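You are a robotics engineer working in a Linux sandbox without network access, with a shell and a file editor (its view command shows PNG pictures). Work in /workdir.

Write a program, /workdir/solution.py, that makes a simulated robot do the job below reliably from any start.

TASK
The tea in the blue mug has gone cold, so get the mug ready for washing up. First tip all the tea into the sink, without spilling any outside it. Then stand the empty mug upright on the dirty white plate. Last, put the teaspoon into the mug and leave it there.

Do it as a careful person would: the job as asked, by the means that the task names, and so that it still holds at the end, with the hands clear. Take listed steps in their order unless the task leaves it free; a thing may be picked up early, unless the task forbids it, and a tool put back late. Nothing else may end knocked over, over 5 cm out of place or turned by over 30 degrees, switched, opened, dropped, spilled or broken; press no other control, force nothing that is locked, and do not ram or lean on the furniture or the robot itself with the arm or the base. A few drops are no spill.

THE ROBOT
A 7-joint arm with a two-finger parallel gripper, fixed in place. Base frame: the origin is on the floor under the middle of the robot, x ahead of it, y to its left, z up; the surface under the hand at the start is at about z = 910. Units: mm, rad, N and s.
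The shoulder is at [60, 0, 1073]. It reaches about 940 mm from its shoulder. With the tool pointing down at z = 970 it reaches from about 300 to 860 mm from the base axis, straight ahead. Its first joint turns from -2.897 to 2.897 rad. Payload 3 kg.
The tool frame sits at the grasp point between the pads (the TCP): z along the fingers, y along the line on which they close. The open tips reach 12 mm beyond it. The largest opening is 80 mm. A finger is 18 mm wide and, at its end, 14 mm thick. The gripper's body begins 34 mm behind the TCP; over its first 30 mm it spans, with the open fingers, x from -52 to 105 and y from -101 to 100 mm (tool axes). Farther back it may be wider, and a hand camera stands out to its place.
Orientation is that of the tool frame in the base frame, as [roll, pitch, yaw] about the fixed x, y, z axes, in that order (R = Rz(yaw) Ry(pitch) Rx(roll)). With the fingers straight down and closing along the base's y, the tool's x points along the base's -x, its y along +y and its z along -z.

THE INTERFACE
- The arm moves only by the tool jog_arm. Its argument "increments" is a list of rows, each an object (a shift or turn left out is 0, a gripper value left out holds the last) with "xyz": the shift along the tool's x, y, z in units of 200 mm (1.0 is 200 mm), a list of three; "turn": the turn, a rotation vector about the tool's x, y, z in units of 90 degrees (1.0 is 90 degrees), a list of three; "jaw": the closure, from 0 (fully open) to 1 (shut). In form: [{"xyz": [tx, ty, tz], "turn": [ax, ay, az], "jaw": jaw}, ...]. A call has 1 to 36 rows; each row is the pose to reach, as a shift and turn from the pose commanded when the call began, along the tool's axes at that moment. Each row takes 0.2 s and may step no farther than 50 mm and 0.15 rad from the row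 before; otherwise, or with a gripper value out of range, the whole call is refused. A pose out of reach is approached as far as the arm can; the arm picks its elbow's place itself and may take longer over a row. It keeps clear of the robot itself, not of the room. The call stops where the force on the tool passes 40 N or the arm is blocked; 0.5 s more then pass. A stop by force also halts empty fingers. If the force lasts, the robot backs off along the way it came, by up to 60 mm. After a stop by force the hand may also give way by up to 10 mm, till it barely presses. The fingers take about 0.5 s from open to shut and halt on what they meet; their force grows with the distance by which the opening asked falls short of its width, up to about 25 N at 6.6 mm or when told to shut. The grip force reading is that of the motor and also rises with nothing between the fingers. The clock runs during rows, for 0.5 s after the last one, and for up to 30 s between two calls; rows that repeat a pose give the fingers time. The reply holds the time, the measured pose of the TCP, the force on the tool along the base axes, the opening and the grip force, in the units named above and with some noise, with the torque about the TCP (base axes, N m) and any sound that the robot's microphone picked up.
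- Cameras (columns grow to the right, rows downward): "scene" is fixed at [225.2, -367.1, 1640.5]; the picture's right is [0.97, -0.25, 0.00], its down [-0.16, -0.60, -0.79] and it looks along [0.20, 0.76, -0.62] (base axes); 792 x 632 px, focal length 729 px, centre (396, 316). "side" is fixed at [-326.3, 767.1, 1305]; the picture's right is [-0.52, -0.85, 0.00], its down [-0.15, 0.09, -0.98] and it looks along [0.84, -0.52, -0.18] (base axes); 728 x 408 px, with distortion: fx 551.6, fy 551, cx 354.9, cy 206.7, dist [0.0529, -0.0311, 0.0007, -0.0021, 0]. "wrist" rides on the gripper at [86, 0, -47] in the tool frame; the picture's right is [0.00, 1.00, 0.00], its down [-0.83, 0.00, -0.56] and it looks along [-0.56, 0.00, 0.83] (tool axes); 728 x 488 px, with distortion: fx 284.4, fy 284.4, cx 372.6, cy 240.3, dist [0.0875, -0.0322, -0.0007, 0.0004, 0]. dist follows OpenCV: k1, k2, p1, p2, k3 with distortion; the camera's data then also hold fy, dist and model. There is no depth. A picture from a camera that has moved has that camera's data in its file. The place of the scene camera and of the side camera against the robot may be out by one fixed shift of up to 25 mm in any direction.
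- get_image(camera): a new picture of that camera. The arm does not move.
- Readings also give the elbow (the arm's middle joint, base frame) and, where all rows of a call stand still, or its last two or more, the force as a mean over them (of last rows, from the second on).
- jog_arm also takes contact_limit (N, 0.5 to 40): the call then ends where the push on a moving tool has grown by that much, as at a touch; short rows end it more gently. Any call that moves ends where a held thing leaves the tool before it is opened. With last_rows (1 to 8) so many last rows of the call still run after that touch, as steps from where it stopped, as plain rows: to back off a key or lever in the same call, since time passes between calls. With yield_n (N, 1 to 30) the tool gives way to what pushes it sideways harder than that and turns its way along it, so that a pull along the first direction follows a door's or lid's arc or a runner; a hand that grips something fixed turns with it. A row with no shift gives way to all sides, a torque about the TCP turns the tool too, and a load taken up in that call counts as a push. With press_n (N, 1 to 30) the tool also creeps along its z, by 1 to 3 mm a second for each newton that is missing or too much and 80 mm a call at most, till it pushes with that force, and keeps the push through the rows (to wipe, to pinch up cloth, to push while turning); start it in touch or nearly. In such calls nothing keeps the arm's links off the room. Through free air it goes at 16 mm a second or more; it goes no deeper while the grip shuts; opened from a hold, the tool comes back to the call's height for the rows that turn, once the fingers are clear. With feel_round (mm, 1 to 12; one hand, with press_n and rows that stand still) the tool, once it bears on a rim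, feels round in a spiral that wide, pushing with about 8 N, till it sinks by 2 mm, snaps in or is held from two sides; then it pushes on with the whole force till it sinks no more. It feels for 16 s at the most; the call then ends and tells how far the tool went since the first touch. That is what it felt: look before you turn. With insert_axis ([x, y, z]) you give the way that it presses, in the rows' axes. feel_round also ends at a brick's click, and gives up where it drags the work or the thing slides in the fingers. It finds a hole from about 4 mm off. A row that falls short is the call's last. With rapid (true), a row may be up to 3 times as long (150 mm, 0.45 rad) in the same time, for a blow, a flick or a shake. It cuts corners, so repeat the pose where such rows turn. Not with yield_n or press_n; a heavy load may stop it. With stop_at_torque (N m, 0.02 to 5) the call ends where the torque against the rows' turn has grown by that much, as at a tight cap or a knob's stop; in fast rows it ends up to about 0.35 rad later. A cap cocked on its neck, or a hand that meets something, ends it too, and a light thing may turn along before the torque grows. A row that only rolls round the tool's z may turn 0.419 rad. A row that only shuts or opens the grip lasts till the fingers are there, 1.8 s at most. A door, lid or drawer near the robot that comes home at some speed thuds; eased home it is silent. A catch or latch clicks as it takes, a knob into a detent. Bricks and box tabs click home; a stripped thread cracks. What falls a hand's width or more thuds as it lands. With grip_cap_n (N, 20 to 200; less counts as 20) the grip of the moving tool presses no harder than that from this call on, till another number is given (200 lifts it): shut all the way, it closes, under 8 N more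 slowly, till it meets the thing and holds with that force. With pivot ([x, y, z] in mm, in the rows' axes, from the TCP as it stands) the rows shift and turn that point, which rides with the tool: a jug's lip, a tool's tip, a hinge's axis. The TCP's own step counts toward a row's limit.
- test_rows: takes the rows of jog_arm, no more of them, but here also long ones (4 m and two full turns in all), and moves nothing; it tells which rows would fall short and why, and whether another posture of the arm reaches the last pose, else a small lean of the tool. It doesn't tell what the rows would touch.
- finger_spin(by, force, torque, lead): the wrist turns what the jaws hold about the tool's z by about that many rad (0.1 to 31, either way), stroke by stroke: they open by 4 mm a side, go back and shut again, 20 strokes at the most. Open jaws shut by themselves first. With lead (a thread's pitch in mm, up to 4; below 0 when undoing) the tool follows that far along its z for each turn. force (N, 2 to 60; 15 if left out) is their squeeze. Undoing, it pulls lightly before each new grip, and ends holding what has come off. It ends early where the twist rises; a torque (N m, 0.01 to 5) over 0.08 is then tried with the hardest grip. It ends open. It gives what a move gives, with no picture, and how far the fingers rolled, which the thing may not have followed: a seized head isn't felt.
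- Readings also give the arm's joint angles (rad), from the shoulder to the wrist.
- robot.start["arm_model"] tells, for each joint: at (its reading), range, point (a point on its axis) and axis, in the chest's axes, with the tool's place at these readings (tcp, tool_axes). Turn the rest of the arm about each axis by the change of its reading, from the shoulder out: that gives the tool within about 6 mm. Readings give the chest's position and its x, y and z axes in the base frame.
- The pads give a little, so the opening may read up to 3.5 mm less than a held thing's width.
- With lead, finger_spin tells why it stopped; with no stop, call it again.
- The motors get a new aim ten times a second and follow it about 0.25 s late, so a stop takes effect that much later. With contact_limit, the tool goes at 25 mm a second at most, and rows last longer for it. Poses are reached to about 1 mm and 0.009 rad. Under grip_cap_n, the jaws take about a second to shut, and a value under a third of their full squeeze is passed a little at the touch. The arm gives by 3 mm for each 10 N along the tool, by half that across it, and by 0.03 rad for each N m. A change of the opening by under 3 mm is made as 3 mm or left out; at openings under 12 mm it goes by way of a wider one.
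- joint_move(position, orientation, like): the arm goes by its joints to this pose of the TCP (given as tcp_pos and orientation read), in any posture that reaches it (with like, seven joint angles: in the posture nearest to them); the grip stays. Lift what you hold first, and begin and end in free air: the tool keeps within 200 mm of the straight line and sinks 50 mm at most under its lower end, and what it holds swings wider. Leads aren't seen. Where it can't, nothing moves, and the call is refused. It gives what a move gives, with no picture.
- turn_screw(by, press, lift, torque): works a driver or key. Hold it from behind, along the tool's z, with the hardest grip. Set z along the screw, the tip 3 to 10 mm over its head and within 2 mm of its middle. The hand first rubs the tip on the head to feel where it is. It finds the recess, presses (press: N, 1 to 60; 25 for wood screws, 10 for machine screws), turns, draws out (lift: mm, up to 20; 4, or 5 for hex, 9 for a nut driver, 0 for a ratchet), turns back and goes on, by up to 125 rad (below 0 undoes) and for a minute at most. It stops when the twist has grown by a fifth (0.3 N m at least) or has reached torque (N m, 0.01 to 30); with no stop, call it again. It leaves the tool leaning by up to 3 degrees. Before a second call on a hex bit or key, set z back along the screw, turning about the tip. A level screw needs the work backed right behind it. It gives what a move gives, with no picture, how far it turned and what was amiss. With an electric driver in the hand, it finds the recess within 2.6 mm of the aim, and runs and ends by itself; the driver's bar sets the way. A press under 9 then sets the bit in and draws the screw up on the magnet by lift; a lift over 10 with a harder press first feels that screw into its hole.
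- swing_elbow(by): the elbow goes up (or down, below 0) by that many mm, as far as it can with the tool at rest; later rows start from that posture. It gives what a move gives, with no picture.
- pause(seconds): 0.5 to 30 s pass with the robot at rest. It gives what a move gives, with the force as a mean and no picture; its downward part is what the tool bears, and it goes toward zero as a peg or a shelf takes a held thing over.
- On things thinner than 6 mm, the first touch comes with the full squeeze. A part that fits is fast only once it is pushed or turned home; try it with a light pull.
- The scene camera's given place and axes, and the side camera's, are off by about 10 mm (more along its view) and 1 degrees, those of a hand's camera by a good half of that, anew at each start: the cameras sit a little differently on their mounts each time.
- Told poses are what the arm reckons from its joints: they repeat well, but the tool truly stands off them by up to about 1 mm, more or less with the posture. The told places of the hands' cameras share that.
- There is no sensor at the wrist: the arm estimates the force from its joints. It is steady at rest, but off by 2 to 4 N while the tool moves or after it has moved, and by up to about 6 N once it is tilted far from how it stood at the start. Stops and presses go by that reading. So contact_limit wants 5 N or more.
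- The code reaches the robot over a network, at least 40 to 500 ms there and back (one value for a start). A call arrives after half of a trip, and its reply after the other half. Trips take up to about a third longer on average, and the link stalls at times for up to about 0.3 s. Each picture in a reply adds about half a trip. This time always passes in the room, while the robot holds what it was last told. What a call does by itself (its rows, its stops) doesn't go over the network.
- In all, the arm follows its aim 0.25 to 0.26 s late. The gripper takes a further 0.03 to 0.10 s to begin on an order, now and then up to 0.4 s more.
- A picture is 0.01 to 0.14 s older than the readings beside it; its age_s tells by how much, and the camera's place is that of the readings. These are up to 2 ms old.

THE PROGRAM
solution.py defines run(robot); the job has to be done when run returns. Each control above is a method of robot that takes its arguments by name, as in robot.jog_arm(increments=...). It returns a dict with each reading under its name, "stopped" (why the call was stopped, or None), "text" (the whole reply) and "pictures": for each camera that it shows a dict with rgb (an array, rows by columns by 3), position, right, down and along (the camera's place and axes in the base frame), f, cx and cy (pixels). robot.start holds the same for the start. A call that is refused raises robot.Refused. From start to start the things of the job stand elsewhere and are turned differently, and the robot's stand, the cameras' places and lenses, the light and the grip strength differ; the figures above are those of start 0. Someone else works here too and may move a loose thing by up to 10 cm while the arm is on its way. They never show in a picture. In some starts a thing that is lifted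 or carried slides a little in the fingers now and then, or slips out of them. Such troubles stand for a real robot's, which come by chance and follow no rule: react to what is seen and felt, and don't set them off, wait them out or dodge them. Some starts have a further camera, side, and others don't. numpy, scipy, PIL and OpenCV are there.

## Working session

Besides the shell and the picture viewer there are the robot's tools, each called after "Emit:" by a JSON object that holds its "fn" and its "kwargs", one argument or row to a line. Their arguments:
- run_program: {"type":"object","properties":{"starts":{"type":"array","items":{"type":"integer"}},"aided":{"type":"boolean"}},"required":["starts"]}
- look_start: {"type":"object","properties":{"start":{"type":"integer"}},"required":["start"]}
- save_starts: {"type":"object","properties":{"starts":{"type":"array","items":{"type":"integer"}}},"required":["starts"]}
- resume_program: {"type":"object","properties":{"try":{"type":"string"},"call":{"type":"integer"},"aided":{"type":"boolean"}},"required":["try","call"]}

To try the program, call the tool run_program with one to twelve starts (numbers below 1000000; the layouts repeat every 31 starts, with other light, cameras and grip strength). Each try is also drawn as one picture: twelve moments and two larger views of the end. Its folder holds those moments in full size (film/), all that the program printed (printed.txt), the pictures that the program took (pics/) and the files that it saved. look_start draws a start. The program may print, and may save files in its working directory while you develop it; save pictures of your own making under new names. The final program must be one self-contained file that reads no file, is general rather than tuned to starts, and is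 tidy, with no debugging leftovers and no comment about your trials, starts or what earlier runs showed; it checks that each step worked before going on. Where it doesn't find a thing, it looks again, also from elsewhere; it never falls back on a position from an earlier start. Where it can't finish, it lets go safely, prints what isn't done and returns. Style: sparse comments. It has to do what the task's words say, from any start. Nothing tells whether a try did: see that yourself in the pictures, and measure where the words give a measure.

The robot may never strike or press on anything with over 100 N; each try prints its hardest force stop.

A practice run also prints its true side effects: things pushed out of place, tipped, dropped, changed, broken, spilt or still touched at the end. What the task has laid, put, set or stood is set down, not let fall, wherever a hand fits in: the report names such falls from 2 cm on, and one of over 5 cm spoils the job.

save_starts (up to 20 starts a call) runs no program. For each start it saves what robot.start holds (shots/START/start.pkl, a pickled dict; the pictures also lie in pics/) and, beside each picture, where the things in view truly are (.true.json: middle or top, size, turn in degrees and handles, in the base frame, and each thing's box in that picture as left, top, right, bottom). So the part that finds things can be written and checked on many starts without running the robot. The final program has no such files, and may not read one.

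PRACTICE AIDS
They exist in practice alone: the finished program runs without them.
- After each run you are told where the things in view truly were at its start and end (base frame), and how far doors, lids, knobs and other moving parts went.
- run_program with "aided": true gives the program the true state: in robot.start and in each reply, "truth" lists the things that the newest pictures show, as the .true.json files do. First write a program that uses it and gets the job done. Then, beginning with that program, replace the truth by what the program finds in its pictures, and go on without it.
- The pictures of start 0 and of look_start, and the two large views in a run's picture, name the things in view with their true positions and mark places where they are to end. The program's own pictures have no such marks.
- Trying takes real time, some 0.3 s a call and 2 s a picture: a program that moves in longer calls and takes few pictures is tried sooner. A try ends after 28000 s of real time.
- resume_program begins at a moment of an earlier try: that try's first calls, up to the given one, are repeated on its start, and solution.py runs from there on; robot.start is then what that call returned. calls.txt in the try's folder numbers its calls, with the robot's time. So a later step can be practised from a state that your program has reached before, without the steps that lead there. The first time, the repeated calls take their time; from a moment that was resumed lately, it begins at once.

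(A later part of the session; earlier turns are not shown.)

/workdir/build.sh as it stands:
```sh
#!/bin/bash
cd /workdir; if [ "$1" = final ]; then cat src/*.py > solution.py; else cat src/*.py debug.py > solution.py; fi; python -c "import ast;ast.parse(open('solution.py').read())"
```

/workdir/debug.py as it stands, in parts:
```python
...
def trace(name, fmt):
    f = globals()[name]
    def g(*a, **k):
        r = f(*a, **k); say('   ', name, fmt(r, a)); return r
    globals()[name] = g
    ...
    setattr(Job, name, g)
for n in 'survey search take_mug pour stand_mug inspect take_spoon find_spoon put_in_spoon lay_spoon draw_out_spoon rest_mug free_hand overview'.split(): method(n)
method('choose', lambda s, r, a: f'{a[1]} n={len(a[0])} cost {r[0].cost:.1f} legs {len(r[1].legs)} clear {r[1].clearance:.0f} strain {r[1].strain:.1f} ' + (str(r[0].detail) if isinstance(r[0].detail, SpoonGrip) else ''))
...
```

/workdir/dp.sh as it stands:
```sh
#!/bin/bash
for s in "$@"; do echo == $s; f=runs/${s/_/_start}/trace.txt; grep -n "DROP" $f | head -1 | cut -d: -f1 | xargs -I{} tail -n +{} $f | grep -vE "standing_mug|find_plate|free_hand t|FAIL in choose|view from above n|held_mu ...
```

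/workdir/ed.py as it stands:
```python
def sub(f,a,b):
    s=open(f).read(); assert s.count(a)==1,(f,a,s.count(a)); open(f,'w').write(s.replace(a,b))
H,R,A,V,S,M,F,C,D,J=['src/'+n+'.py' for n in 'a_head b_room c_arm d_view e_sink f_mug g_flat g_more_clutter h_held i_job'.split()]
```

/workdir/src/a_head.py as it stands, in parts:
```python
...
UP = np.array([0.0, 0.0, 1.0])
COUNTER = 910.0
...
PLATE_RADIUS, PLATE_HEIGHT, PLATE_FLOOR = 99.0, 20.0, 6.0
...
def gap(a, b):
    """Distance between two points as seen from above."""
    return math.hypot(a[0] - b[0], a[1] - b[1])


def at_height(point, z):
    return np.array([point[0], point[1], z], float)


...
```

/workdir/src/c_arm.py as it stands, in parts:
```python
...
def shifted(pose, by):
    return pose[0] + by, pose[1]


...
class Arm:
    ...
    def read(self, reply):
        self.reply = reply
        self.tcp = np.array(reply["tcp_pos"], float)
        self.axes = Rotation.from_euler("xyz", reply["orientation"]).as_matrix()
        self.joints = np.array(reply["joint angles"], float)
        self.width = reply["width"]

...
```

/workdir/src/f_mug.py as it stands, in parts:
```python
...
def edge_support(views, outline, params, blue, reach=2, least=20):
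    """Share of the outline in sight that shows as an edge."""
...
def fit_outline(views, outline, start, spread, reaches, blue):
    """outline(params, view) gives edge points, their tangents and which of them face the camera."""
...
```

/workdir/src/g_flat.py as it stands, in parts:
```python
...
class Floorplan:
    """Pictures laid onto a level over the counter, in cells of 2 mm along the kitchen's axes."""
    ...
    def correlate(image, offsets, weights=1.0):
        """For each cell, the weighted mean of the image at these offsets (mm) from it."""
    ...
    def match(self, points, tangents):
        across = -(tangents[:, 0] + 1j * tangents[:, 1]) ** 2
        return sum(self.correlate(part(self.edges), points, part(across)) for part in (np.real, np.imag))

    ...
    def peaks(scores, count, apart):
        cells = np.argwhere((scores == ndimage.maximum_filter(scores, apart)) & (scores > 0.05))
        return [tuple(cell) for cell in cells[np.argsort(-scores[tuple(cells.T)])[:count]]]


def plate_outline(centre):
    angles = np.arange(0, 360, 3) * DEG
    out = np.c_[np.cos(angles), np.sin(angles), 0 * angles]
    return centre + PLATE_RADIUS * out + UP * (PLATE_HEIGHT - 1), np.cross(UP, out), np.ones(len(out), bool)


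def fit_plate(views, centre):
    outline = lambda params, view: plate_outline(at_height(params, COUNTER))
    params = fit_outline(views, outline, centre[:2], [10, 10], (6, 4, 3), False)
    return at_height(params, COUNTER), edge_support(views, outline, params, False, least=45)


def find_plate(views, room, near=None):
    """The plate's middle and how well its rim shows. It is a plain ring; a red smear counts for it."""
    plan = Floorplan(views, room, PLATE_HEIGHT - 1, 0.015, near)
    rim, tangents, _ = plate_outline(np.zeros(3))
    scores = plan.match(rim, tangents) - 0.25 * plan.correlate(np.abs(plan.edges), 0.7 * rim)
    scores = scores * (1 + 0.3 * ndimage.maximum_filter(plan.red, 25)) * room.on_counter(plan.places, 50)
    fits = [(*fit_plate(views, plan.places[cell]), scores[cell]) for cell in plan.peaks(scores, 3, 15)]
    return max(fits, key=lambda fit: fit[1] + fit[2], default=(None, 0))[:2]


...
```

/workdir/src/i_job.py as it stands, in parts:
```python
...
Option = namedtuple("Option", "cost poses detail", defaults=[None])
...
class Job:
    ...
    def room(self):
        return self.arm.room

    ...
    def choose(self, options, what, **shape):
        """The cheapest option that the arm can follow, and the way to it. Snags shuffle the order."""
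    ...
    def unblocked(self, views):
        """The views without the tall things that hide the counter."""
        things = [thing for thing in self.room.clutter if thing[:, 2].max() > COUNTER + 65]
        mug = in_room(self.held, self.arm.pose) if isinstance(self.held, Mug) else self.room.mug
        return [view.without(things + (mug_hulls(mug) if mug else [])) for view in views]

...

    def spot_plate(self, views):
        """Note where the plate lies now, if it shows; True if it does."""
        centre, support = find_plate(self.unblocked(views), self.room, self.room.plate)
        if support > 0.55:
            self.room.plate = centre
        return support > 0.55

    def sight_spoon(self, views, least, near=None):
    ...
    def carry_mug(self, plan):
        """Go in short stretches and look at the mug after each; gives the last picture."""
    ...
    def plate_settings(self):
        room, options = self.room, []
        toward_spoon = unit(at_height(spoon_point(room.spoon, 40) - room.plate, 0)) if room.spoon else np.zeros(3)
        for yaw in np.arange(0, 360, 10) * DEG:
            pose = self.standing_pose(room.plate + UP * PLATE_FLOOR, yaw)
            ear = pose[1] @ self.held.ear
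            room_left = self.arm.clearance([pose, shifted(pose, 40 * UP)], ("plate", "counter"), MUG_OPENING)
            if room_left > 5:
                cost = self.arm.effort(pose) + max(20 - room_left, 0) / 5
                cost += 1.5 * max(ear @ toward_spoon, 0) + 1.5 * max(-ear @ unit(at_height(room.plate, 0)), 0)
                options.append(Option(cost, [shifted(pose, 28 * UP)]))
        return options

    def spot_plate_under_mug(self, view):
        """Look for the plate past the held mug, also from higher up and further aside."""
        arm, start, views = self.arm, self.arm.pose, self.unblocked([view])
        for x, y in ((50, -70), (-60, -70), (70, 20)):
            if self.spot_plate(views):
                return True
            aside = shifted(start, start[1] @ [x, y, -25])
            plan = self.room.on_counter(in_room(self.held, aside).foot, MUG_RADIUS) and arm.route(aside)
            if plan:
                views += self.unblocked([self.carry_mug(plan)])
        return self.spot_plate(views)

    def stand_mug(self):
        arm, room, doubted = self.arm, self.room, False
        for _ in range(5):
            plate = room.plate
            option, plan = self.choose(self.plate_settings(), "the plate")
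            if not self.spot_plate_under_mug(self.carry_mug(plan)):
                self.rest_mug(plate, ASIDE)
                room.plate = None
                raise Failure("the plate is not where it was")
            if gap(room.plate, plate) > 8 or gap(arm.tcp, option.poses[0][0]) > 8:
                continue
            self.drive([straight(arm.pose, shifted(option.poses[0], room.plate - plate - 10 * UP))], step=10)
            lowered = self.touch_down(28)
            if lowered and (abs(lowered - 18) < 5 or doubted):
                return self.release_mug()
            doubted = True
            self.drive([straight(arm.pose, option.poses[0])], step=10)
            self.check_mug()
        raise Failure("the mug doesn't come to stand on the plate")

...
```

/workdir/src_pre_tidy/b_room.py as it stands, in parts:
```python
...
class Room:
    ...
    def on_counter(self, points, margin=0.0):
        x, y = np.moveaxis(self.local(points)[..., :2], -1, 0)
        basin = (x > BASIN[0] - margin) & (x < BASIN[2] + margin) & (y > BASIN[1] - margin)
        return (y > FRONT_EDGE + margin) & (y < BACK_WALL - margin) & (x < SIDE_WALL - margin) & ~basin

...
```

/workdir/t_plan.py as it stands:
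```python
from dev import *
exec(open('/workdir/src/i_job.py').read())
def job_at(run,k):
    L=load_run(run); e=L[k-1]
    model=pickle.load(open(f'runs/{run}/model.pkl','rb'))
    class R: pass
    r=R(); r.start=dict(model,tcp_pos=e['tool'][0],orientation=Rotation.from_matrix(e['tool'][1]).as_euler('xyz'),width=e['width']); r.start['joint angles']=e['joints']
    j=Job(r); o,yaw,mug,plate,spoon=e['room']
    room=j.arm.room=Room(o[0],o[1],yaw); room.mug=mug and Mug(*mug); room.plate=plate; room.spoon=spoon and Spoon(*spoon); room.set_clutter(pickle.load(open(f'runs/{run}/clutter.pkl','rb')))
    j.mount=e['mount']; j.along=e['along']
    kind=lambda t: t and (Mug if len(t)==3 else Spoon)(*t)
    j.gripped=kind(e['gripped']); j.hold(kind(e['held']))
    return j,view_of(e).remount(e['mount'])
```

View /workdir/v/pic.png

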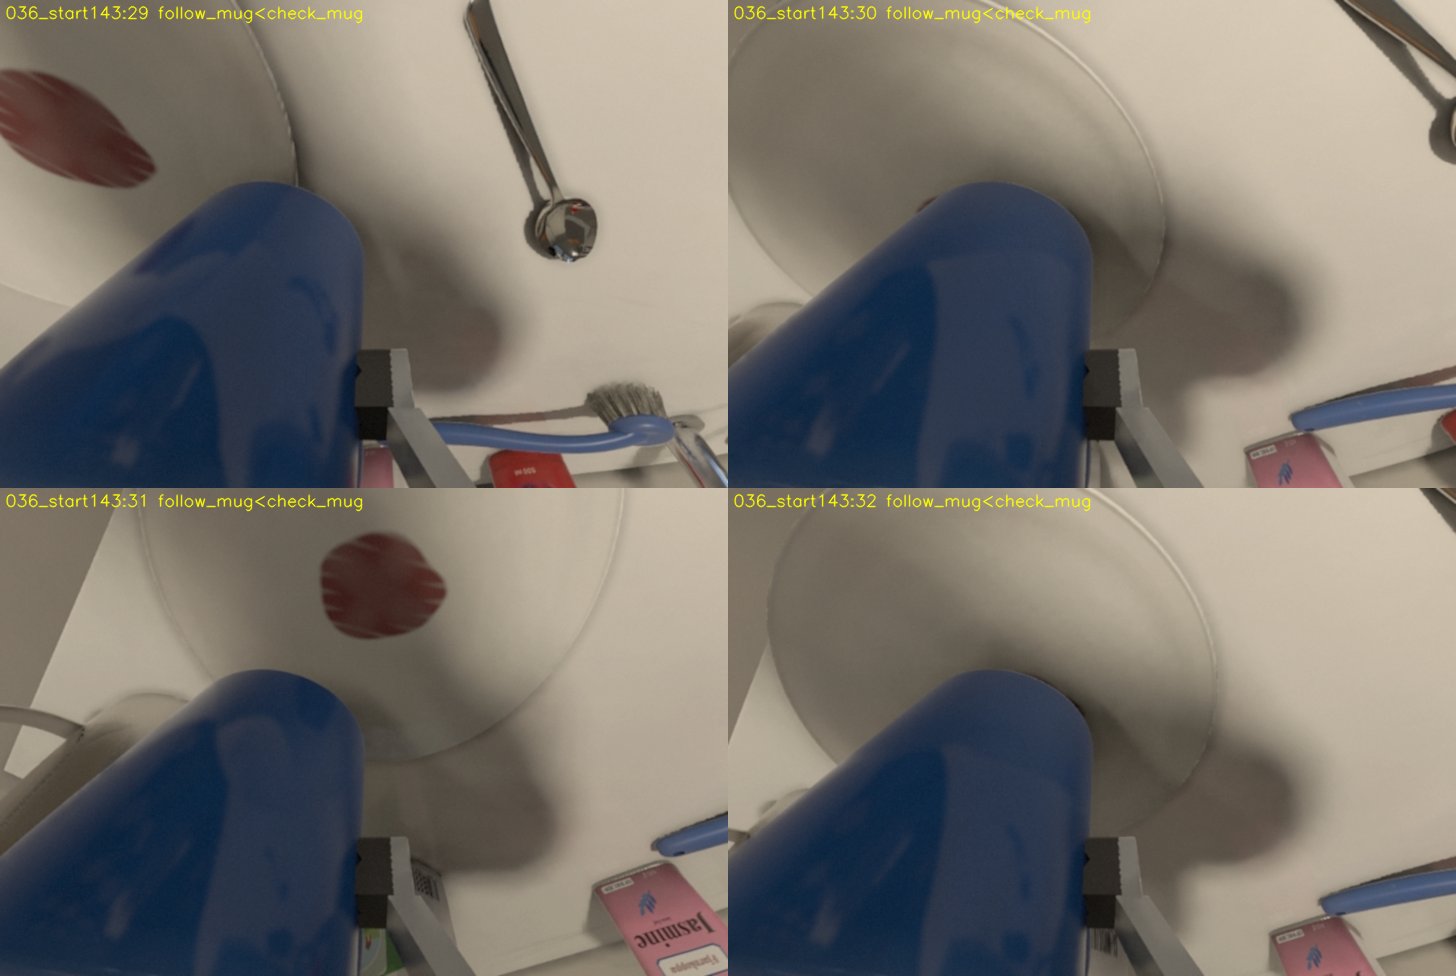

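```bash
cd /workdir && cat > /tmp/t2.py <<'EOF'
import sys,os; sys.path.insert(0,'/workdir')
from t_plan import *
def fp(views, centre, reaches):
    outline = lambda params, view: plate_outline(at_height(params, COUNTER))
    params = fit_outline(views, outline, centre[:2], [10, 10], reaches, False)
    return at_height(params, COUNTER), edge_support(views, outline, params, False, least=45)
for d in sorted(glob.glob('runs/03[1256]_*')):
    run=d[5:]
    if not os.path.exists(d+'/clutter.pkl'): continue
    lines=open(d+'/trace.txt').read().split('\n'); s=0; ks=[]
    for l in lines:
        if 'stand_mug t' in l: s=1
        if 'inspect t' in l or 'free_hand t' in l: s=0
        if s and 'find_plate' in l: ks.append(int(l.split()[0]))
    for k in sorted(set(ks))[:3]:
        try: job,view=job_at(run,k)
        except Exception as e: print(run,k,'skip',e); continue
        vs=job.unblocked([view]); room=job.room
        plan = Floorplan(vs, room, PLATE_HEIGHT - 1, 0.015, room.plate)
        rim, tangents, _ = plate_outline(np.zeros(3))
        scores = plan.match(rim, tangents) - 0.25 * plan.correlate(np.abs(plan.edges), 0.7 * rim)
        scores = scores * (1 + 0.3 * ndimage.maximum_filter(plan.red, 25)) * room.on_counter(plan.places, 50)
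        out=''
        for cell in plan.peaks(scores, 3, 15):
            a,b=fp(vs,plan.places[cell],(6,4,3)),fp(vs,plan.places[cell],(12,8,5,3))
            out+=f' | d{gap(plan.places[cell],room.plate):4.0f} s{scores[cell]:.2f} {a[1]:.2f} {b[1]:.2f} {gap(a[0],b[0]):.0f}'
        print(run,k,out,flush=True)
EOF
python /tmp/t2.py
```

```text
031_start102 25  | d   3 s0.32 0.95 0.95 0 | d  41 s0.16 0.63 0.66 1 | d  67 s0.13 0.49 0.48 0
031_start109 24  | d   5 s0.22 0.91 0.97 1 | d 172 s0.15 0.34 0.35 1 | d  34 s0.13 0.46 0.49 1
031_start112 23  | d 101 s0.24 0.48 0.47 0 | d   2 s0.22 0.84 0.83 1 | d  77 s0.17 0.44 0.44 2
031_start112 25  | d 104 s0.24 0.49 0.50 1 | d   4 s0.22 0.82 0.82 1 | d  57 s0.16 0.42 0.41 1
031_start113 25  | d   1 s0.34 0.94 0.94 0 | d  54 s0.23 0.38 0.38 0 | d 184 s0.12 0.24 0.28 7
031_start114 25  | d 122 s0.34 0.58 0.58 3 | d   4 s0.25 0.81 0.77 2 | d  57 s0.18 0.31 0.30 0
031_start115 27  | d   6 s0.32 0.80 0.86 1 | d 126 s0.27 0.34 0.35 3 | d 200 s0.17 0.22 0.30 2
031_start116 24  | d   2 s0.31 0.98 0.98 0 | d  50 s0.11 0.43 0.43 0 | d 180 s0.09 0.22 0.20 1
031_start117 37  | d 119 s0.23 0.51 0.51 1 | d   4 s0.20 0.79 0.79 0 | d 200 s0.14 0.21 0.30 3
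031_start118 25  | d   3 s0.44 0.98 0.98 0 | d 172 s0.20 0.47 0.46 3 | d 156 s0.20 0.44 0.43 6
031_start119 32  | d   5 s0.29 0.97 0.97 1 | d  26 s0.13 0.51 0.54 2 | d  39 s0.13 0.54 0.54 5
031_start120 32  | d   4 s0.30 0.88 0.90 1 | d 139 s0.24 0.56 0.57 1 | d 199 s0.16 0.29 0.29 1
031_start121 24  | d   3 s0.33 0.98 0.98 0 | d 182 s0.10 0.46 0.31 11 | d  55 s0.09 0.31 0.31 0
032_start122 24  | d   2 s0.23 0.78 0.78 0 | d  49 s0.12 0.20 0.20 0 | d 157 s0.11 0.18 0.20 1
032_start123 24  | d   3 s0.29 0.93 0.93 0 | d 114 s0.21 0.54 0.54 4 | d  57 s0.17 0.49 0.48 0
032_start124 31  | d   4 s0.24 0.68 0.84 3 | d 237 s0.15 0.39 0.39 6 | d 175 s0.12 0.14 0.14 0
032_start125 25  | d 103 s0.26 0.58 0.64 2 | d   4 s0.23 0.85 0.85 0 | d 199 s0.13 0.29 0.34 3
032_start126 40  | d   3 s0.22 0.88 0.87 0 | d 125 s0.22 0.58 0.59 0 | d 200 s0.16 0.29 0.38 4
032_start126 42  | d   4 s0.23 0.86 0.86 0 | d 130 s0.22 0.60 0.60 1 | d 199 s0.16 0.32 0.34 1
032_start127 25  | d   3 s0.20 0.89 0.89 0 | d  66 s0.08 0.56 0.61 5 | d 242 s0.07 0.13 0.11 2
032_start128 24  | d   3 s0.37 0.94 0.94 0 | d  61 s0.14 0.54 0.53 1 | d 188 s0.10 0.50 0.52 4
032_start129 24  | d   2 s0.31 0.89 0.89 0 | d 196 s0.15 0.49 0.50 1 | d  53 s0.14 0.26 0.26 2
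032_start130 26  | d   2 s0.40 0.93 0.91 1 | d 171 s0.17 0.53 0.50 7 | d  95 s0.14 0.40 0.39 1
032_start131 34  | d   4 s0.26 0.86 0.86 0 | d 127 s0.26 0.39 0.38 5 | d 200 s0.15 0.20 0.29 4
032_start132 26  | d 203 s0.16 0.39 0.41 5 | d   5 s0.14 0.93 0.93 0 | d  96 s0.13 0.40 0.40 0
032_start132 28  | d   4 s0.16 0.90 0.95 1 | d 204 s0.16 0.36 0.41 8 | d  97 s0.13 0.38 0.38 0
032_start133 25  | d   3 s0.30 0.91 0.91 0 | d  62 s0.18 0.35 0.33 7 | d  47 s0.14 0.51 0.51 0
035_start10 26  | d   7 s0.18 0.92 0.91 0 | d 217 s0.15 0.20 0.20 0 | d 109 s0.10 0.52 0.52 0
035_start12 24  | d   3 s0.28 0.81 0.81 0 | d  57 s0.16 0.28 0.25 2 | d 197 s0.12 0.39 0.42 9
035_start12 55  | d   4 s0.23 0.81 0.81 0 | d  59 s0.17 0.27 0.27 3 | d 100 s0.14 0.22 0.26 3
035_start14 24  | d  95 s0.26 0.43 0.44 6 | d   1 s0.22 0.81 0.77 1 | d  67 s0.17 0.28 0.29 1
035_start14 64  | d   2 s0.19 0.74 0.74 0 | d 198 s0.18 0.45 0.42 4 | d 147 s0.18 0.36 0.39 7
035_start15 24  | d   4 s0.23 0.85 0.84 1 | d 115 s0.22 0.41 0.41 4 | d  95 s0.18 0.34 0.32 3
035_start16 35  | d 121 s0.30 0.43 0.48 5 | d   4 s0.26 0.84 0.84 0 | d 198 s0.17 0.31 0.31 0
035_start16 60  | d  10 s0.20 0.89 0.89 0 | d 182 s0.18 0.48 0.47 1 | d  60 s0.11 0.39 0.30 9
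035_start16 61  | d 186 s0.17 0.47 0.47 1 | d   1 s0.17 0.90 0.90 0 | d  58 s0.14 0.35 0.31 4
035_start17 38  | d   3 s0.29 0.97 0.97 0 | d 115 s0.16 0.39 0.39 0 | d 282 s0.16 0.34 0.34 1
035_start17 89  | d   7 s0.34 1.00 1.00 0 | d 155 s0.10 0.33 0.34 1 | d 241 s0.10 0.41 0.42 6
035_start5 24  | d   2 s0.27 0.90 0.90 0 | d  54 s0.15 0.35 0.35 3 | d 186 s0.15 0.46 0.48 4
035_start7 27  | d   4 s0.30 0.84 0.84 0 | d 126 s0.23 0.36 0.36 2 | d 201 s0.15 0.21 0.29 4
036_start134 25  | d   4 s0.31 0.99 0.99 0 | d 109 s0.17 0.38 0.39 2 | d 198 s0.17 0.37 0.37 3
036_start135 31  | d   2 s0.35 0.95 0.94 0 | d 127 s0.27 0.54 0.54 3 | d 199 s0.15 0.42 0.43 1
036_start135 33  | d   1 s0.36 0.94 0.95 1 | d 126 s0.27 0.56 0.54 2 | d 197 s0.15 0.46 0.51 3
036_start136 26  | d   3 s0.24 0.87 0.87 0 | d  56 s0.10 0.47 0.37 4 | d 195 s0.08 0.39 0.38 1
036_start137 27  | d   4 s0.25 0.86 0.86 1 | d 129 s0.22 0.47 0.48 4 | d 198 s0.16 0.37 0.42 3
036_start138 23  | d  90 s0.27 0.51 0.50 2 | d   2 s0.20 0.85 0.85 0 | d  39 s0.14 0.34 0.37 2
036_start139 24  | d 104 s0.23 0.53 0.56 2 | d   6 s0.16 0.51 0.72 3 | d  55 s0.16 0.36 0.36 0
036_start139 25  | d   6 s0.39 0.87 0.87 0 | d  46 s0.25 0.53 0.57 2 | d 223 s0.14 0.38 0.39 6
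036_start139 26  | d 107 s0.24 0.49 0.51 2 | d   4 s0.17 0.48 0.72 6 | d 200 s0.16 0.23 0.29 4
036_start140 24  | d   4 s0.28 1.00 1.00 0 | d 228 s0.08 0.32 0.31 0 | d 197 s0.08 0.24 0.23 1
036_start141 24  | d   2 s0.27 0.84 0.84 0 | d  88 s0.20 0.34 0.35 1 | d  64 s0.18 0.27 0.27 2
036_start142 25  | d   3 s0.22 0.94 0.94 0 | d  62 s0.14 0.50 0.49 0 | d 203 s0.11 0.49 0.46 6
036_start143 30  | d 102 s0.26 0.50 0.52 2 | d  19 s0.19 0.52 0.87 4 | d 179 s0.19 0.25 0.35 3
036_start143 31  | d  24 s0.25 0.68 0.68 0 | d 163 s0.21 0.43 0.47 4 | d 179 s0.18 0.25 0.34 7
036_start143 32  | d  94 s0.27 0.48 0.49 2 | d   4 s0.24 0.82 0.85 1 | d  56 s0.18 0.27 0.35 5
036_start144 25  | d   1 s0.28 0.95 0.95 0 | d  55 s0.22 0.33 0.37 4 | d 186 s0.12 0.23 0.30 16
036_start145 36  | d 126 s0.37 0.55 0.58 3 | d   4 s0.29 0.90 0.91 0 | d 200 s0.14 0.25 0.25 1
```

```bash
cd /workdir && cat > /tmp/e.py <<'EOF'
import sys; sys.path.insert(0,'/workdir')
from ed import *
sub(F, '''    params = fit_outline(views, outline, centre[:2], [10, 10], (6, 4, 3), False)
    return at_height(params, COUNTER), edge_support(views, outline, params, False, least=45)
''', '''    fits = [fit_outline(views, outline, centre[:2], [10, 10], reaches, False) for reaches in ((6, 4, 3), (12, 8, 5, 3))]
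    supports = [edge_support(views, outline, params, False, least=45) for params in fits]
    return at_height(fits[np.argmax(supports)], COUNTER), max(supports)
''')
sub(J, '''    def spot_plate(self, views):
        """Note where the plate lies now, if it shows; True if it does."""
        centre, support = find_plate(self.unblocked(views), self.room, self.room.plate)
        if support > 0.55:
            self.room.plate = centre
        return support > 0.55
''', '''    def spot_plate(self, views, least=0.55):
        """Note where the plate lies now, if it shows; True if it does."""
        centre, support = find_plate(self.unblocked(views), self.room, self.room.plate)
        if support > least:
            self.room.plate = centre
        return support > least
''')
sub(J, '''        """Look for the plate past the held mug, also from higher up and further aside."""''',
       '''        """Look for the plate past the held mug, whose shadow can pass for a rim; if in doubt, also from aside."""''')
sub(J, '''            if self.spot_plate(views):
                return True
''', '''            if self.spot_plate(views, 0.67):
                return True
''')
sub(J, '''options.append(Option(cost, [shifted(pose, 28 * UP)]))''', '''options.append(Option(cost, [shifted(pose, 34 * UP)]))''')
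sub(J, '''room.plate - plate - 10 * UP))], step=10)''', '''room.plate - plate - 16 * UP))], step=10)''')
EOF
python /tmp/e.py; awk 'length>120 {print FILENAME":"FNR": "$0}' src/*.py; ./build.sh; grep -n "stand_mug t" -A28 runs/036_start139/trace.txt | cut -c1-140
```

```text
33:19 stand_mug t 111.9
34-19    choose the plate n=36 cost 0.8 legs 2 clear 14 strain 0.0  0s
35-20     held_mug [-0.4  1.8 -0.2] [ 0.2 -1.5] 0.94 w4.4
36-21     held_mug [-1.8  2.4 -0.6] [ 0.7 -2. ] 0.93 w4.4
37-22     held_mug [-1.7  3.1  0.1] [ 0.4 -2.7] 0.91 w4.4
38-23     held_mug [-2.9  2.6  0.4] [ 1.7 -2.2] 0.87 w4.4
39-24     held_mug [-0.1  4.2  1.4] [-0.9 -3.5] 0.98 w4.4
40-24     find_plate [639.6 327.  910. ] 0.53
41-25     held_mug [-0.4  3.8  1. ] [-0.9 -3.2] 1.00 w4.4
42-25     find_plate [562. 259. 910.] 0.77
43-25    choose the plate n=36 cost 0.0 legs 1 clear 14 strain 0.0  0s
44-26     held_mug [0.5 4.  1.7] [-1.2 -3.3] 0.97 w4.4
45-26     find_plate [639.9 333.2 910. ] 0.49
46-27     held_mug [-0.6  3.7  1.1] [-0.8 -3.1] 1.00 w4.4
47-27     find_plate [561.9 258.9 910. ] 0.75
48-27    choose the plate n=36 cost 0.0 legs 1 clear 14 strain 0.0  0s
49-28     held_mug [-0.1  3.9  1.6] [-1.1 -3.2] 0.98 w4.4
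50-28     find_plate [642.4 335.7 910. ] 0.49
51-29     held_mug [-0.2  3.9  1.4] [-0.6 -3.2] 1.00 w4.4
52-29     find_plate [561.8 258.6 910. ] 0.78
53-29    choose the plate n=36 cost 0.0 legs 1 clear 14 strain 0.0  0s
54-30     held_mug [-2.4  3.5  1.5] [ 1.3 -2.9] 0.90 w4.4
55-30     find_plate [642.1 328.5 910. ] 0.53
56-31     held_mug [-0.6  3.8  1.4] [-0.7 -3.2] 1.00 w4.4
57-31     find_plate [561.8 258.7 910. ] 0.79
58-31    choose the plate n=36 cost 0.0 legs 1 clear 14 strain 0.0  0s
59-32     held_mug [0.  4.1 1.6] [-0.9 -3.5] 0.97 w4.4
60-32     find_plate [560.4 256.3 910. ] 0.76
61-32    touch_down 16.600000000000023 z 983.4 11s
```

```bash
cd /workdir && cat > /tmp/e.py <<'EOF'
import sys; sys.path.insert(0,'/workdir')
from ed import *
sub(J, '''            if gap(room.plate, plate) > 8 or gap(arm.tcp, option.poses[0][0]) > 8:
                continue
''', '''            if gap(room.plate, plate) > 8:
                continue
            if gap(arm.tcp, option.poses[0][0]) > 8:
                self.carry_mug(self.choose([option], "the plate")[1])
''')
EOF
python /tmp/e.py; ./build.sh; for f in runs/036_*/trace.txt; do echo "$(dirname $f | cut -d/ -f2): $(grep -c . $f) lines; $(grep -h 'FAIL\|SHORT\|UNWIND\|draw_out\|overview\|search' $f | cut -c1-70 | tr '\n' ';')"; done; cat runs/036_start136/trace.txt | cut -c1-150 | sed -n 30,200p
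```

```text
036_start134: 67 lines; 
036_start135: 91 lines; 15  FAIL in pour the mug slid in the fingers tcp [ 238.3 -155.1   91.8;
036_start136: 85 lines; 28 overview t 161.1;32  FAIL in choose no clear way to the spoon tcp [294.9  85.8 161.3] w;32 draw_out_spoon t 204.1;32    SHORT {'step': 6, 'press_n': 6} goal [374.1 463.3 934.2] tcp [39;33  FAIL in choose no clear way to the spoon tcp [303.1 -29.7 161.2] w;33 draw_out_spoon t 233.6;
036_start137: 69 lines; 
036_start138: 71 lines; 26  FAIL in choose no clear way to the spoon tcp [ 296.3 -102.4  162. ;26 draw_out_spoon t 165.7;
036_start139: 86 lines; 
036_start140: 67 lines; 
036_start141: 85 lines; 30    SHORT {} goal [ 524.9  370.9 1035.5] tcp [ 525.4  371.  1027.5] ;30  FAIL in take_spoon the spoon left the fingers tcp [ 377.6 -100.3  ;
036_start142: 74 lines; 28  FAIL in choose no clear way to the spoon tcp [307.9 -13.7 159.4] w;28 draw_out_spoon t 159.5;
036_start143: 90 lines; 21  FAIL in stand_mug the mug slid in the fingers tcp [ 472.3 -149.9  ;
036_start144: 68 lines; 
036_start145: 103 lines; 18  FAIL in pour the mug slid in the fingers tcp [171.5 -81.2  91.5] w;39  FAIL in choose no clear way to the spoon tcp [336.4  61.9 160.8] w;39 draw_out_spoon t 197.6;
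17     held_mug [-1.3  1.   5.6] [ 1.7 -0.8] 0.97 w5.3
18     held_mug [-0.2  1.2  4.3] [ 1.3 -1. ] 0.98 w5.3
19     held_mug [1.  1.8 1. ] [ 0.  -1.6] 0.97 w5.3
20     held_mug [-1.9  1.1  4.5] [ 2.3 -0.9] 0.96 w5.0
21     held_mug [1.  1.5 1. ] [ 0.  -1.3] 0.98 w5.3
21 stand_mug t 126.8
21    choose the plate n=36 cost 0.4 legs 2 clear 14 strain 0.0  0s
22     held_mug [-0.   1.   4.3] [ 1.2 -0.9] 0.99 w5.3
23     held_mug [0.2 1.7 2.2] [ 0.4 -1.4] 0.91 w5.3
24     held_mug [-0.6  1.7  4.3] [ 0.3 -1.4] 0.85 w5.3
25     held_mug [-0.8  1.2  5.6] [ 1. -1.] 0.91 w5.3
26     held_mug [-0.1  2.1  5. ] [ 0.9 -1.8] 0.99 w5.3
26     find_plate [565.3 246.7 910. ] 0.87
26    touch_down 16.799999999999955 z 983.2 13s
27     standing_mug [563.3 245.8 916. ] 0.84
27     standing_mug [563.3 245.8 916. ] 0.84
27 inspect t 156.4
27    choose a view from above n=50 cost 0.3 legs 1 clear 27 strain 0.0  0s
28     standing_mug [563.6 245.3 916. ] 0.98
28     find_plate [565.5 246.9 910. ] 0.95
28     leaning_spoon 0.08
28 take_spoon t 161.1
28 find_spoon t 161.1
28 overview t 161.1
31     find_spoons [474.  594.4 910. ] -144 0.53; [394.9 546.1 910. ] 30 0.26;
31    choose a view from above n=16 cost 0.9 legs 2 clear 29 strain 0.5  1s
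32     find_spoons [473.  596.1 910. ] -141 0.42; [628.4 636.1 910. ] 171 0.22;
32  FAIL in choose no clear way to the spoon tcp [294.9  85.8 161.3] w 22.1
32 draw_out_spoon t 204.1
32    choose the spoon n=24 cost 0.9 legs 2 clear 27 strain 1.3  0s
32    touch_down 34.59999999999991 z 934.2 13s
32    SHORT {'step': 6, 'press_n': 6} goal [374.1 463.3 934.2] tcp [391.4 471.4 930.7] [1.25, 0.21, -0.26, 2.3, -1.82, 0.45, -0.81] | joints allow a t
32 find_spoon t 226.8
32    choose a view from above n=56 cost 0.0 legs 1 clear 67 strain 1.2  0s
33     find_spoons [428.3 500.2 910. ] -141 0.54; [514.9 320.8 910. ] 27 0.25;
33  FAIL in choose no clear way to the spoon tcp [303.1 -29.7 161.2] w 22.1
33 draw_out_spoon t 233.6
33    choose the spoon n=375 cost -2.5 legs 1 clear 35 strain 0.3  0s
33    touch_down 34.19999999999993 z 932.6 11s
33 find_spoon t 248.7
33    choose a view from above n=60 cost 0.1 legs 1 clear 74 strain 0.0  0s
34     find_spoons [374.7 483.3 910. ] -144 0.49; [299.9 422.3 910. ] 42 0.23;
34    choose the spoon n=10 cost 1.7 legs 1 clear 19 strain 0.0 SpoonGrip(along=50, pitch=25, opening=32) 0s
35     find_spoons [372.2 483.6 910. ] -141 0.83; [300.2 434.  910. ] 30 0.27;
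36     find_spoons [370.8 482.2 910. ] -141 0.65; [298.8 432.6 910. ] 30 0.24;
36    touch_down 18.0 z 924.7 9s
37     held_spoon [3.9 1.6 0.9] 0.47 w6.2
37 put_in_spoon t 284.4
37    choose the mug's opening n=22 cost 1.0 legs 3 clear 24 strain 0.2  0s
38     held_spoon [ 5.2  1.6 -2.1] 0.35 w6.2
38     rim_match 0.7644168149533
38 inspect t 304.0
38    choose a view from above n=39 cost 0.2 legs 1 clear 30 strain 0.0  0s
39     standing_mug [564. 245. 916.] 0.92
39     find_plate [566.  246.5 910. ] 0.98
39     leaning_spoon 1.00
```

Emit:
{"fn": "run_program", "kwargs": {
  "starts": [146,147,148,149,150,151,152,153,154,155,156,157],
  "aided": false
}}

```text
start 146: the program ran to its end; ended at 225 s after 93 calls; force stops 0; side effects: none; picture: runs/037_start146/film.png
truly, at the start (base frame, mm): mug middle [501.0, 400.0, 957.0], turned -30.0 degrees; sink bowl middle [328.0, 708.0, 752.0], turned -45.0 degrees; side plate middle [616.0, 149.0, 920.0], turned -46.0 degrees; teaspoon middle [718.0, 375.0, 917.0], turned 145.0 degrees; tap spout middle [438.0, 818.0, 1182.0], turned to 0.0 degrees (shut 0.0, open 60.0)
truly, at the end (base frame, mm): mug middle [628.0, 141.0, 964.0], turned -29.0 degrees; sink bowl middle [328.0, 708.0, 752.0], turned -45.0 degrees; side plate middle [616.0, 149.0, 920.0], turned -46.0 degrees; teaspoon middle [624.0, 137.0, 985.0], turned 134.0 degrees; steel milk jug middle [715.0, -20.0, 965.0], turned -145.0 degrees; lid middle [902.0, 139.0, 1111.0], turned -40.0 degrees; long life milk carton middle [902.0, 139.0, 1011.0], turned -40.0 degrees; lid middle [902.0, 393.0, 1017.0], turned -45.0 degrees
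truly, parts that move: tap spout turns from 0 (shut) to 60 (open) degrees: 0 at the start, 0 to 0 on the way, 0 at the end; soap pump slides from 0 (shut) to 13 (open) mm: -0 at the start, -0 to -0 on the way, -0 at the end; tap lever turns from 0 (shut) to 40 (open) degrees: 0 at the start, 0 to 0 on the way, 0 at the end

start 147: the program ran to its end; ended at 234 s after 103 calls; force stops 0; side effects: none; picture: runs/037_start147/film.png
truly, at the start (base frame, mm): mug middle [407.0, 335.0, 957.0], turned -36.0 degrees; sink bowl middle [257.0, 708.0, 752.0], turned -45.0 degrees; side plate middle [535.0, 134.0, 920.0], turned -49.0 degrees; teaspoon middle [595.0, 418.0, 917.0], turned 115.0 degrees; tap spout middle [367.0, 818.0, 1182.0], turned to 0.0 degrees (shut 0.0, open 60.0); soap pump middle [594.0, 630.0, 1037.0], slid to -0.0 (shut 0.0, open 13.0)
truly, at the end (base frame, mm): mug middle [550.0, 126.0, 964.0], turned -18.0 degrees; sink bowl middle [257.0, 708.0, 752.0], turned -45.0 degrees; side plate middle [535.0, 134.0, 920.0], turned -49.0 degrees; teaspoon middle [549.0, 117.0, 987.0], turned 135.0 degrees; steel milk jug middle [672.0, 7.0, 965.0], turned -145.0 degrees; lid middle [832.0, 138.0, 1111.0], turned -40.0 degrees; long life milk carton middle [832.0, 138.0, 1011.0], turned -40.0 degrees
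truly, parts that move: tap spout turns from 0 (shut) to 60 (open) degrees: 0 at the start, 0 to 0 on the way, 0 at the end; soap pump slides from 0 (shut) to 13 (open) mm: -0 at the start, -0 to -0 on the way, -0 at the end; tap lever turns from 0 (shut) to 40 (open) degrees: 0 at the start, 0 to 0 on the way, 0 at the end
Setback: the spoon left the fingers

start 148: the program ran to its end; ended at 200 s after 85 calls; force stops 0; side effects: none; picture: runs/037_start148/film.png
truly, at the start (base frame, mm): mug middle [341.0, 347.0, 957.0], turned 175.0 degrees; sink bowl middle [257.0, 708.0, 752.0], turned -45.0 degrees; side plate middle [525.0, 192.0, 920.0], turned 130.0 degrees; teaspoon middle [502.0, 420.0, 917.0], turned 43.0 degrees
truly, at the end (base frame, mm): mug middle [544.0, 196.0, 964.0], turned 6.0 degrees; sink bowl middle [257.0, 708.0, 752.0], turned -45.0 degrees; side plate middle [525.0, 192.0, 920.0], turned 130.0 degrees; teaspoon middle [532.0, 212.0, 985.0], turned -106.0 degrees; lid middle [832.0, 139.0, 1111.0], turned -40.0 degrees; steel milk jug middle [723.0, -7.0, 965.0], turned -145.0 degrees; long life milk carton middle [832.0, 139.0, 1011.0], turned -40.0 degrees; dish brush middle [672.0, 460.0, 930.0], turned 135.0 degrees; lid middle [832.0, 393.0, 1017.0], turned -45.0 degrees
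truly, parts that move: tap spout turns from 0 (shut) to 60 (open) degrees: 0 at the start, 0 to 0 on the way, 0 at the end; soap pump slides from 0 (shut) to 13 (open) mm: -0 at the start, -0 to -0 on the way, -0 at the end; tap lever turns from 0 (shut) to 40 (open) degrees: 0 at the start, 0 to 0 on the way, 0 at the end

start 149: the program ran to its end; ended at 215 s after 86 calls; force stops 0; side effects: none; picture: runs/037_start149/film.png
truly, at the start (base frame, mm): mug middle [393.0, 398.0, 957.0], turned 106.0 degrees; sink bowl middle [257.0, 708.0, 752.0], turned -45.0 degrees; side plate middle [505.0, 231.0, 920.0], turned 43.0 degrees; teaspoon middle [564.0, 416.0, 917.0], turned 145.0 degrees
truly, at the end (base frame, mm): mug middle [522.0, 224.0, 964.0], turned -25.0 degrees; sink bowl middle [257.0, 708.0, 752.0], turned -45.0 degrees; side plate middle [505.0, 231.0, 920.0], turned 43.0 degrees; teaspoon middle [502.0, 246.0, 984.0], turned -76.0 degrees; steel milk jug middle [721.0, 57.0, 965.0], turned -145.0 degrees; lid middle [832.0, 139.0, 1111.0], turned -40.0 degrees; long life milk carton middle [832.0, 139.0, 1011.0], turned -40.0 degrees; dish brush middle [672.0, 460.0, 930.0], turned 135.0 degrees
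truly, parts that move: tap spout turns from 0 (shut) to 60 (open) degrees: 0 at the start, 0 to 0 on the way, 0 at the end; soap pump slides from 0 (shut) to 13 (open) mm: -0 at the start, -0 to -0 on the way, -0 at the end; tap lever turns from 0 (shut) to 40 (open) degrees: 0 at the start, 0 to 0 on the way, 0 at the end

start 150: the program ran to its end; ended at 229 s after 95 calls; force stops 0; side effects: none; picture: runs/037_start150/film.png
truly, at the start (base frame, mm): mug middle [649.0, 71.0, 957.0], turned -152.0 degrees; sink bowl middle [682.0, 369.0, 752.0], turned -90.0 degrees; side plate middle [503.0, -271.0, 920.0], turned 1.0 degrees; teaspoon middle [578.0, -103.0, 917.0], turned 168.0 degrees; steel milk jug middle [506.0, -473.0, 965.0], turned 170.0 degrees
truly, at the end (base frame, mm): mug middle [517.0, -283.0, 964.0], turned -32.0 degrees; sink bowl middle [682.0, 369.0, 752.0], turned -90.0 degrees; side plate middle [503.0, -271.0, 920.0], turned 1.0 degrees; teaspoon middle [513.0, -260.0, 985.0], turned -138.0 degrees; lid middle [686.0, -440.0, 1111.0], turned -85.0 degrees; steel milk jug middle [506.0, -473.0, 965.0], turned 170.0 degrees; long life milk carton middle [686.0, -440.0, 1011.0], turned -85.0 degrees; lid middle [866.0, -260.0, 1017.0], turned -90.0 degrees
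truly, parts that move: tap spout turns from 0 (shut) to 60 (open) degrees: 0 at the start, 0 to 0 on the way, 0 at the end; soap pump slides from 0 (shut) to 13 (open) mm: -0 at the start, -0 to -0 on the way, -0 at the end; tap lever turns from 0 (shut) to 40 (open) degrees: 0 at the start, 0 to 0 on the way, 0 at the end

start 151: the program ran to its end; ended at 252 s after 120 calls; force stops 0; side effects: none; picture: runs/037_start151/film.png
truly, at the start (base frame, mm): mug middle [340.0, 356.0, 957.0], turned 69.0 degrees; sink bowl middle [257.0, 779.0, 752.0], turned -45.0 degrees; side plate middle [563.0, 266.0, 920.0], turned 136.0 degrees; teaspoon middle [500.0, 555.0, 917.0], turned 146.0 degrees; lid middle [832.0, 209.0, 1111.0], turned -40.0 degrees; steel milk jug middle [654.0, 60.0, 965.0], turned -145.0 degrees
truly, at the end (base frame, mm): mug middle [584.0, 267.0, 964.0], turned 5.0 degrees; sink bowl middle [257.0, 779.0, 752.0], turned -45.0 degrees; side plate middle [563.0, 266.0, 920.0], turned 136.0 degrees; teaspoon middle [562.0, 280.0, 984.0], turned -80.0 degrees; steel milk jug middle [654.0, 60.0, 965.0], turned -145.0 degrees; lid middle [832.0, 209.0, 1111.0], turned -40.0 degrees; long life milk carton middle [832.0, 209.0, 1011.0], turned -40.0 degrees; dish brush middle [672.0, 530.0, 930.0], turned 135.0 degrees; lid middle [832.0, 464.0, 1017.0], turned -45.0 degrees; tea tin middle [832.0, 464.0, 966.0], turned -45.0 degrees
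truly, parts that move: tap spout turns from 0 (shut) to 60 (open) degrees: 0 at the start, 0 to 0 on the way, 0 at the end; soap pump slides from 0 (shut) to 13 (open) mm: -0 at the start, -0 to -0 on the way, -0 at the end; tap lever turns from 0 (shut) to 40 (open) degrees: 0 at the start, 0 to 0 on the way, 0 at the end
Setback: the mug slid in the fingers
Setback: the spoon left the fingers

start 152: the program ran to its end; ended at 342 s after 168 calls; force stops 0; side effects: none; picture: runs/037_start152/film.png
truly, at the start (base frame, mm): mug middle [358.0, 429.0, 957.0], turned -57.0 degrees; sink bowl middle [257.0, 779.0, 752.0], turned -45.0 degrees; side plate middle [472.0, 247.0, 920.0], turned -58.0 degrees; teaspoon middle [552.0, 562.0, 917.0], turned -53.0 degrees
truly, at the end (base frame, mm): mug middle [492.0, 242.0, 964.0], turned -16.0 degrees; sink bowl middle [257.0, 779.0, 752.0], turned -45.0 degrees; side plate middle [472.0, 247.0, 920.0], turned -58.0 degrees; teaspoon middle [474.0, 266.0, 986.0], turned -94.0 degrees; lid middle [832.0, 209.0, 1111.0], turned -40.0 degrees; steel milk jug middle [728.0, 58.0, 965.0], turned -145.0 degrees; long life milk carton middle [832.0, 209.0, 1011.0], turned -40.0 degrees; dish brush middle [672.0, 530.0, 930.0], turned 135.0 degrees
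truly, parts that move: tap spout turns from 0 (shut) to 60 (open) degrees: 0 at the start, 0 to 0 on the way, 0 at the end; soap pump slides from 0 (shut) to 13 (open) mm: -0 at the start, -0 to -0 on the way, -0 at the end; tap lever turns from 0 (shut) to 40 (open) degrees: 0 at the start, 0 to 0 on the way, 0 at the end
Setback: the mug slid in the fingers
Setback: the mug slid in the fingers
Setback: the spoon left the fingers
Setback: the spoon left the fingers

start 153: the program ran to its end; ended at 193 s after 83 calls; force stops 0; side effects: none; picture: runs/037_start153/film.png
truly, at the start (base frame, mm): mug middle [312.0, 359.0, 958.0], turned 50.0 degrees; sink bowl middle [257.0, 708.0, 752.0], turned -45.0 degrees; side plate middle [636.0, 284.0, 920.0], turned 45.0 degrees; teaspoon middle [413.0, 296.0, 917.0], turned 40.0 degrees
truly, at the end (base frame, mm): mug middle [634.0, 302.0, 964.0], turned 91.0 degrees; sink bowl middle [257.0, 708.0, 752.0], turned -45.0 degrees; side plate middle [636.0, 284.0, 920.0], turned 45.0 degrees; teaspoon middle [636.0, 302.0, 985.0], turned -106.0 degrees; lid middle [832.0, 139.0, 1111.0], turned -40.0 degrees; long life milk carton middle [832.0, 139.0, 1011.0], turned -40.0 degrees; steel milk jug middle [668.0, 3.0, 965.0], turned -145.0 degrees; lid middle [832.0, 393.0, 1017.0], turned -45.0 degrees; dish brush middle [672.0, 460.0, 930.0], turned 135.0 degrees; tea tin middle [832.0, 393.0, 966.0], turned -45.0 degrees; washing-up liquid middle [740.0, 542.0, 1022.0], turned -35.0 degrees; soap pump middle [594.0, 630.0, 1037.0], slid to -0.0 (shut 0.0, open 13.0)
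truly, parts that move: tap spout turns from 0 (shut) to 60 (open) degrees: 0 at the start, 0 to 0 on the way, 0 at the end; soap pump slides from 0 (shut) to 13 (open) mm: -0 at the start, -0 to -0 on the way, -0 at the end; tap lever turns from 0 (shut) to 40 (open) degrees: 0 at the start, 0 to 0 on the way, 0 at the end; left service counter cupboard door turns from 0 (shut) to 94 (open) degrees: 0 at the start, 0 to 0 on the way, 0 at the end

start 154: the program ran to its end; ended at 418 s after 175 calls; force stops 0; side effects: none; picture: runs/037_start154/film.png
truly, at the start (base frame, mm): mug middle [449.0, 328.0, 957.0], turned 75.0 degrees; sink bowl middle [293.0, 673.0, 752.0], turned -45.0 degrees; side plate middle [583.0, 162.0, 920.0], turned 165.0 degrees; teaspoon middle [522.0, 467.0, 918.0], turned -41.0 degrees; soap pump middle [630.0, 595.0, 1037.0], slid to -0.0 (shut 0.0, open 13.0)
truly, at the end (base frame, mm): mug middle [601.0, 168.0, 964.0], turned 15.0 degrees; sink bowl middle [293.0, 673.0, 752.0], turned -45.0 degrees; side plate middle [583.0, 162.0, 920.0], turned 165.0 degrees; teaspoon middle [584.0, 182.0, 985.0], turned -91.0 degrees; steel milk jug middle [757.0, 22.0, 965.0], turned -145.0 degrees; lid middle [867.0, 103.0, 1111.0], turned -40.0 degrees; long life milk carton middle [867.0, 103.0, 1011.0], turned -40.0 degrees; dish brush middle [707.0, 424.0, 930.0], turned 135.0 degrees; lid middle [867.0, 358.0, 1017.0], turned -45.0 degrees
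truly, parts that move: soap pump slides from 0 (shut) to 13 (open) mm: -0 at the start, -0 to -0 on the way, -0 at the end; tap spout turns from 0 (shut) to 60 (open) degrees: 0 at the start, 0 to 0 on the way, 0 at the end; tap lever turns from 0 (shut) to 40 (open) degrees: 0 at the start, 0 to 0 on the way, 0 at the end
Setback: the spoon left the fingers
Setback: no clear way to the mug's opening
Setback: the spoon left the fingers
Setback: no clear way to the mug's opening

start 155: the program ran to its end; ended at 187 s after 86 calls; force stops 0; side effects: none; picture: runs/037_start155/film.png
truly, at the start (base frame, mm): mug middle [370.0, 218.0, 957.0], turned 144.0 degrees; sink bowl middle [293.0, 673.0, 752.0], turned -45.0 degrees; side plate middle [564.0, 139.0, 920.0], turned 45.0 degrees; teaspoon middle [602.0, 324.0, 917.0], turned 110.0 degrees
truly, at the end (base frame, mm): mug middle [579.0, 136.0, 964.0], turned -17.0 degrees; sink bowl middle [293.0, 673.0, 752.0], turned -45.0 degrees; side plate middle [564.0, 139.0, 920.0], turned 45.0 degrees; teaspoon middle [574.0, 127.0, 985.0], turned 135.0 degrees; steel milk jug middle [677.0, -58.0, 965.0], turned -145.0 degrees; lid middle [867.0, 103.0, 1111.0], turned -40.0 degrees; long life milk carton middle [867.0, 103.0, 1011.0], turned -40.0 degrees
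truly, parts that move: tap spout turns from 0 (shut) to 60 (open) degrees: 0 at the start, 0 to 0 on the way, 0 at the end; soap pump slides from 0 (shut) to 13 (open) mm: -0 at the start, -0 to -0 on the way, -0 at the end; tap lever turns from 0 (shut) to 40 (open) degrees: 0 at the start, 0 to 0 on the way, 0 at the end

start 156: the program ran to its end; ended at 306 s after 143 calls; force stops 0; side effects: none; picture: runs/037_start156/film.png
truly, at the start (base frame, mm): mug middle [324.0, 435.0, 957.0], turned 45.0 degrees; sink bowl middle [257.0, 779.0, 752.0], turned -45.0 degrees; side plate middle [477.0, 282.0, 920.0], turned -78.0 degrees; teaspoon middle [445.0, 537.0, 917.0], turned -164.0 degrees; steel milk jug middle [636.0, 43.0, 965.0], turned -145.0 degrees
truly, at the end (base frame, mm): mug middle [486.0, 280.0, 964.0], turned -30.0 degrees; sink bowl middle [257.0, 779.0, 752.0], turned -45.0 degrees; side plate middle [477.0, 282.0, 920.0], turned -78.0 degrees; teaspoon middle [468.0, 307.0, 985.0], turned -95.0 degrees; steel milk jug middle [636.0, 43.0, 965.0], turned -145.0 degrees; lid middle [832.0, 209.0, 1111.0], turned -40.0 degrees; dish brush middle [672.0, 530.0, 930.0], turned 135.0 degrees; long life milk carton middle [832.0, 209.0, 1011.0], turned -40.0 degrees
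truly, parts that move: tap spout turns from 0 (shut) to 60 (open) degrees: 0 at the start, 0 to 0 on the way, 0 at the end; soap pump slides from 0 (shut) to 13 (open) mm: -0 at the start, -0 to -0 on the way, -0 at the end; tap lever turns from 0 (shut) to 40 (open) degrees: 0 at the start, 0 to 0 on the way, 0 at the end
Setback: the mug slid in the fingers
Setback: the mug slid in the fingers

start 157: the program ran to its end; ended at 265 s after 106 calls; force stops 0; side effects: none; picture: runs/037_start157/film.png
truly, at the start (base frame, mm): mug middle [407.0, 446.0, 957.0], turned 45.0 degrees; sink bowl middle [257.0, 708.0, 752.0], turned -45.0 degrees; side plate middle [523.0, 130.0, 920.0], turned 153.0 degrees; teaspoon middle [508.0, 382.0, 917.0], turned -128.0 degrees; steel milk jug middle [718.0, 54.0, 965.0], turned -145.0 degrees
truly, at the end (base frame, mm): mug middle [545.0, 136.0, 964.0], turned 8.0 degrees; sink bowl middle [257.0, 708.0, 752.0], turned -45.0 degrees; side plate middle [523.0, 130.0, 920.0], turned 153.0 degrees; teaspoon middle [535.0, 150.0, 985.0], turned -105.0 degrees; steel milk jug middle [718.0, 54.0, 965.0], turned -145.0 degrees; lid middle [832.0, 139.0, 1111.0], turned -40.0 degrees; long life milk carton middle [832.0, 139.0, 1011.0], turned -40.0 degrees
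truly, parts that move: tap spout turns from 0 (shut) to 60 (open) degrees: 0 at the start, 0 to 0 on the way, 0 at the end; soap pump slides from 0 (shut) to 13 (open) mm: -0 at the start, -0 to -0 on the way, -0 at the end; tap lever turns from 0 (shut) to 40 (open) degrees: 0 at the start, 0 to 0 on the way, 0 at the end
Setback: the mug slid in the fingers
```

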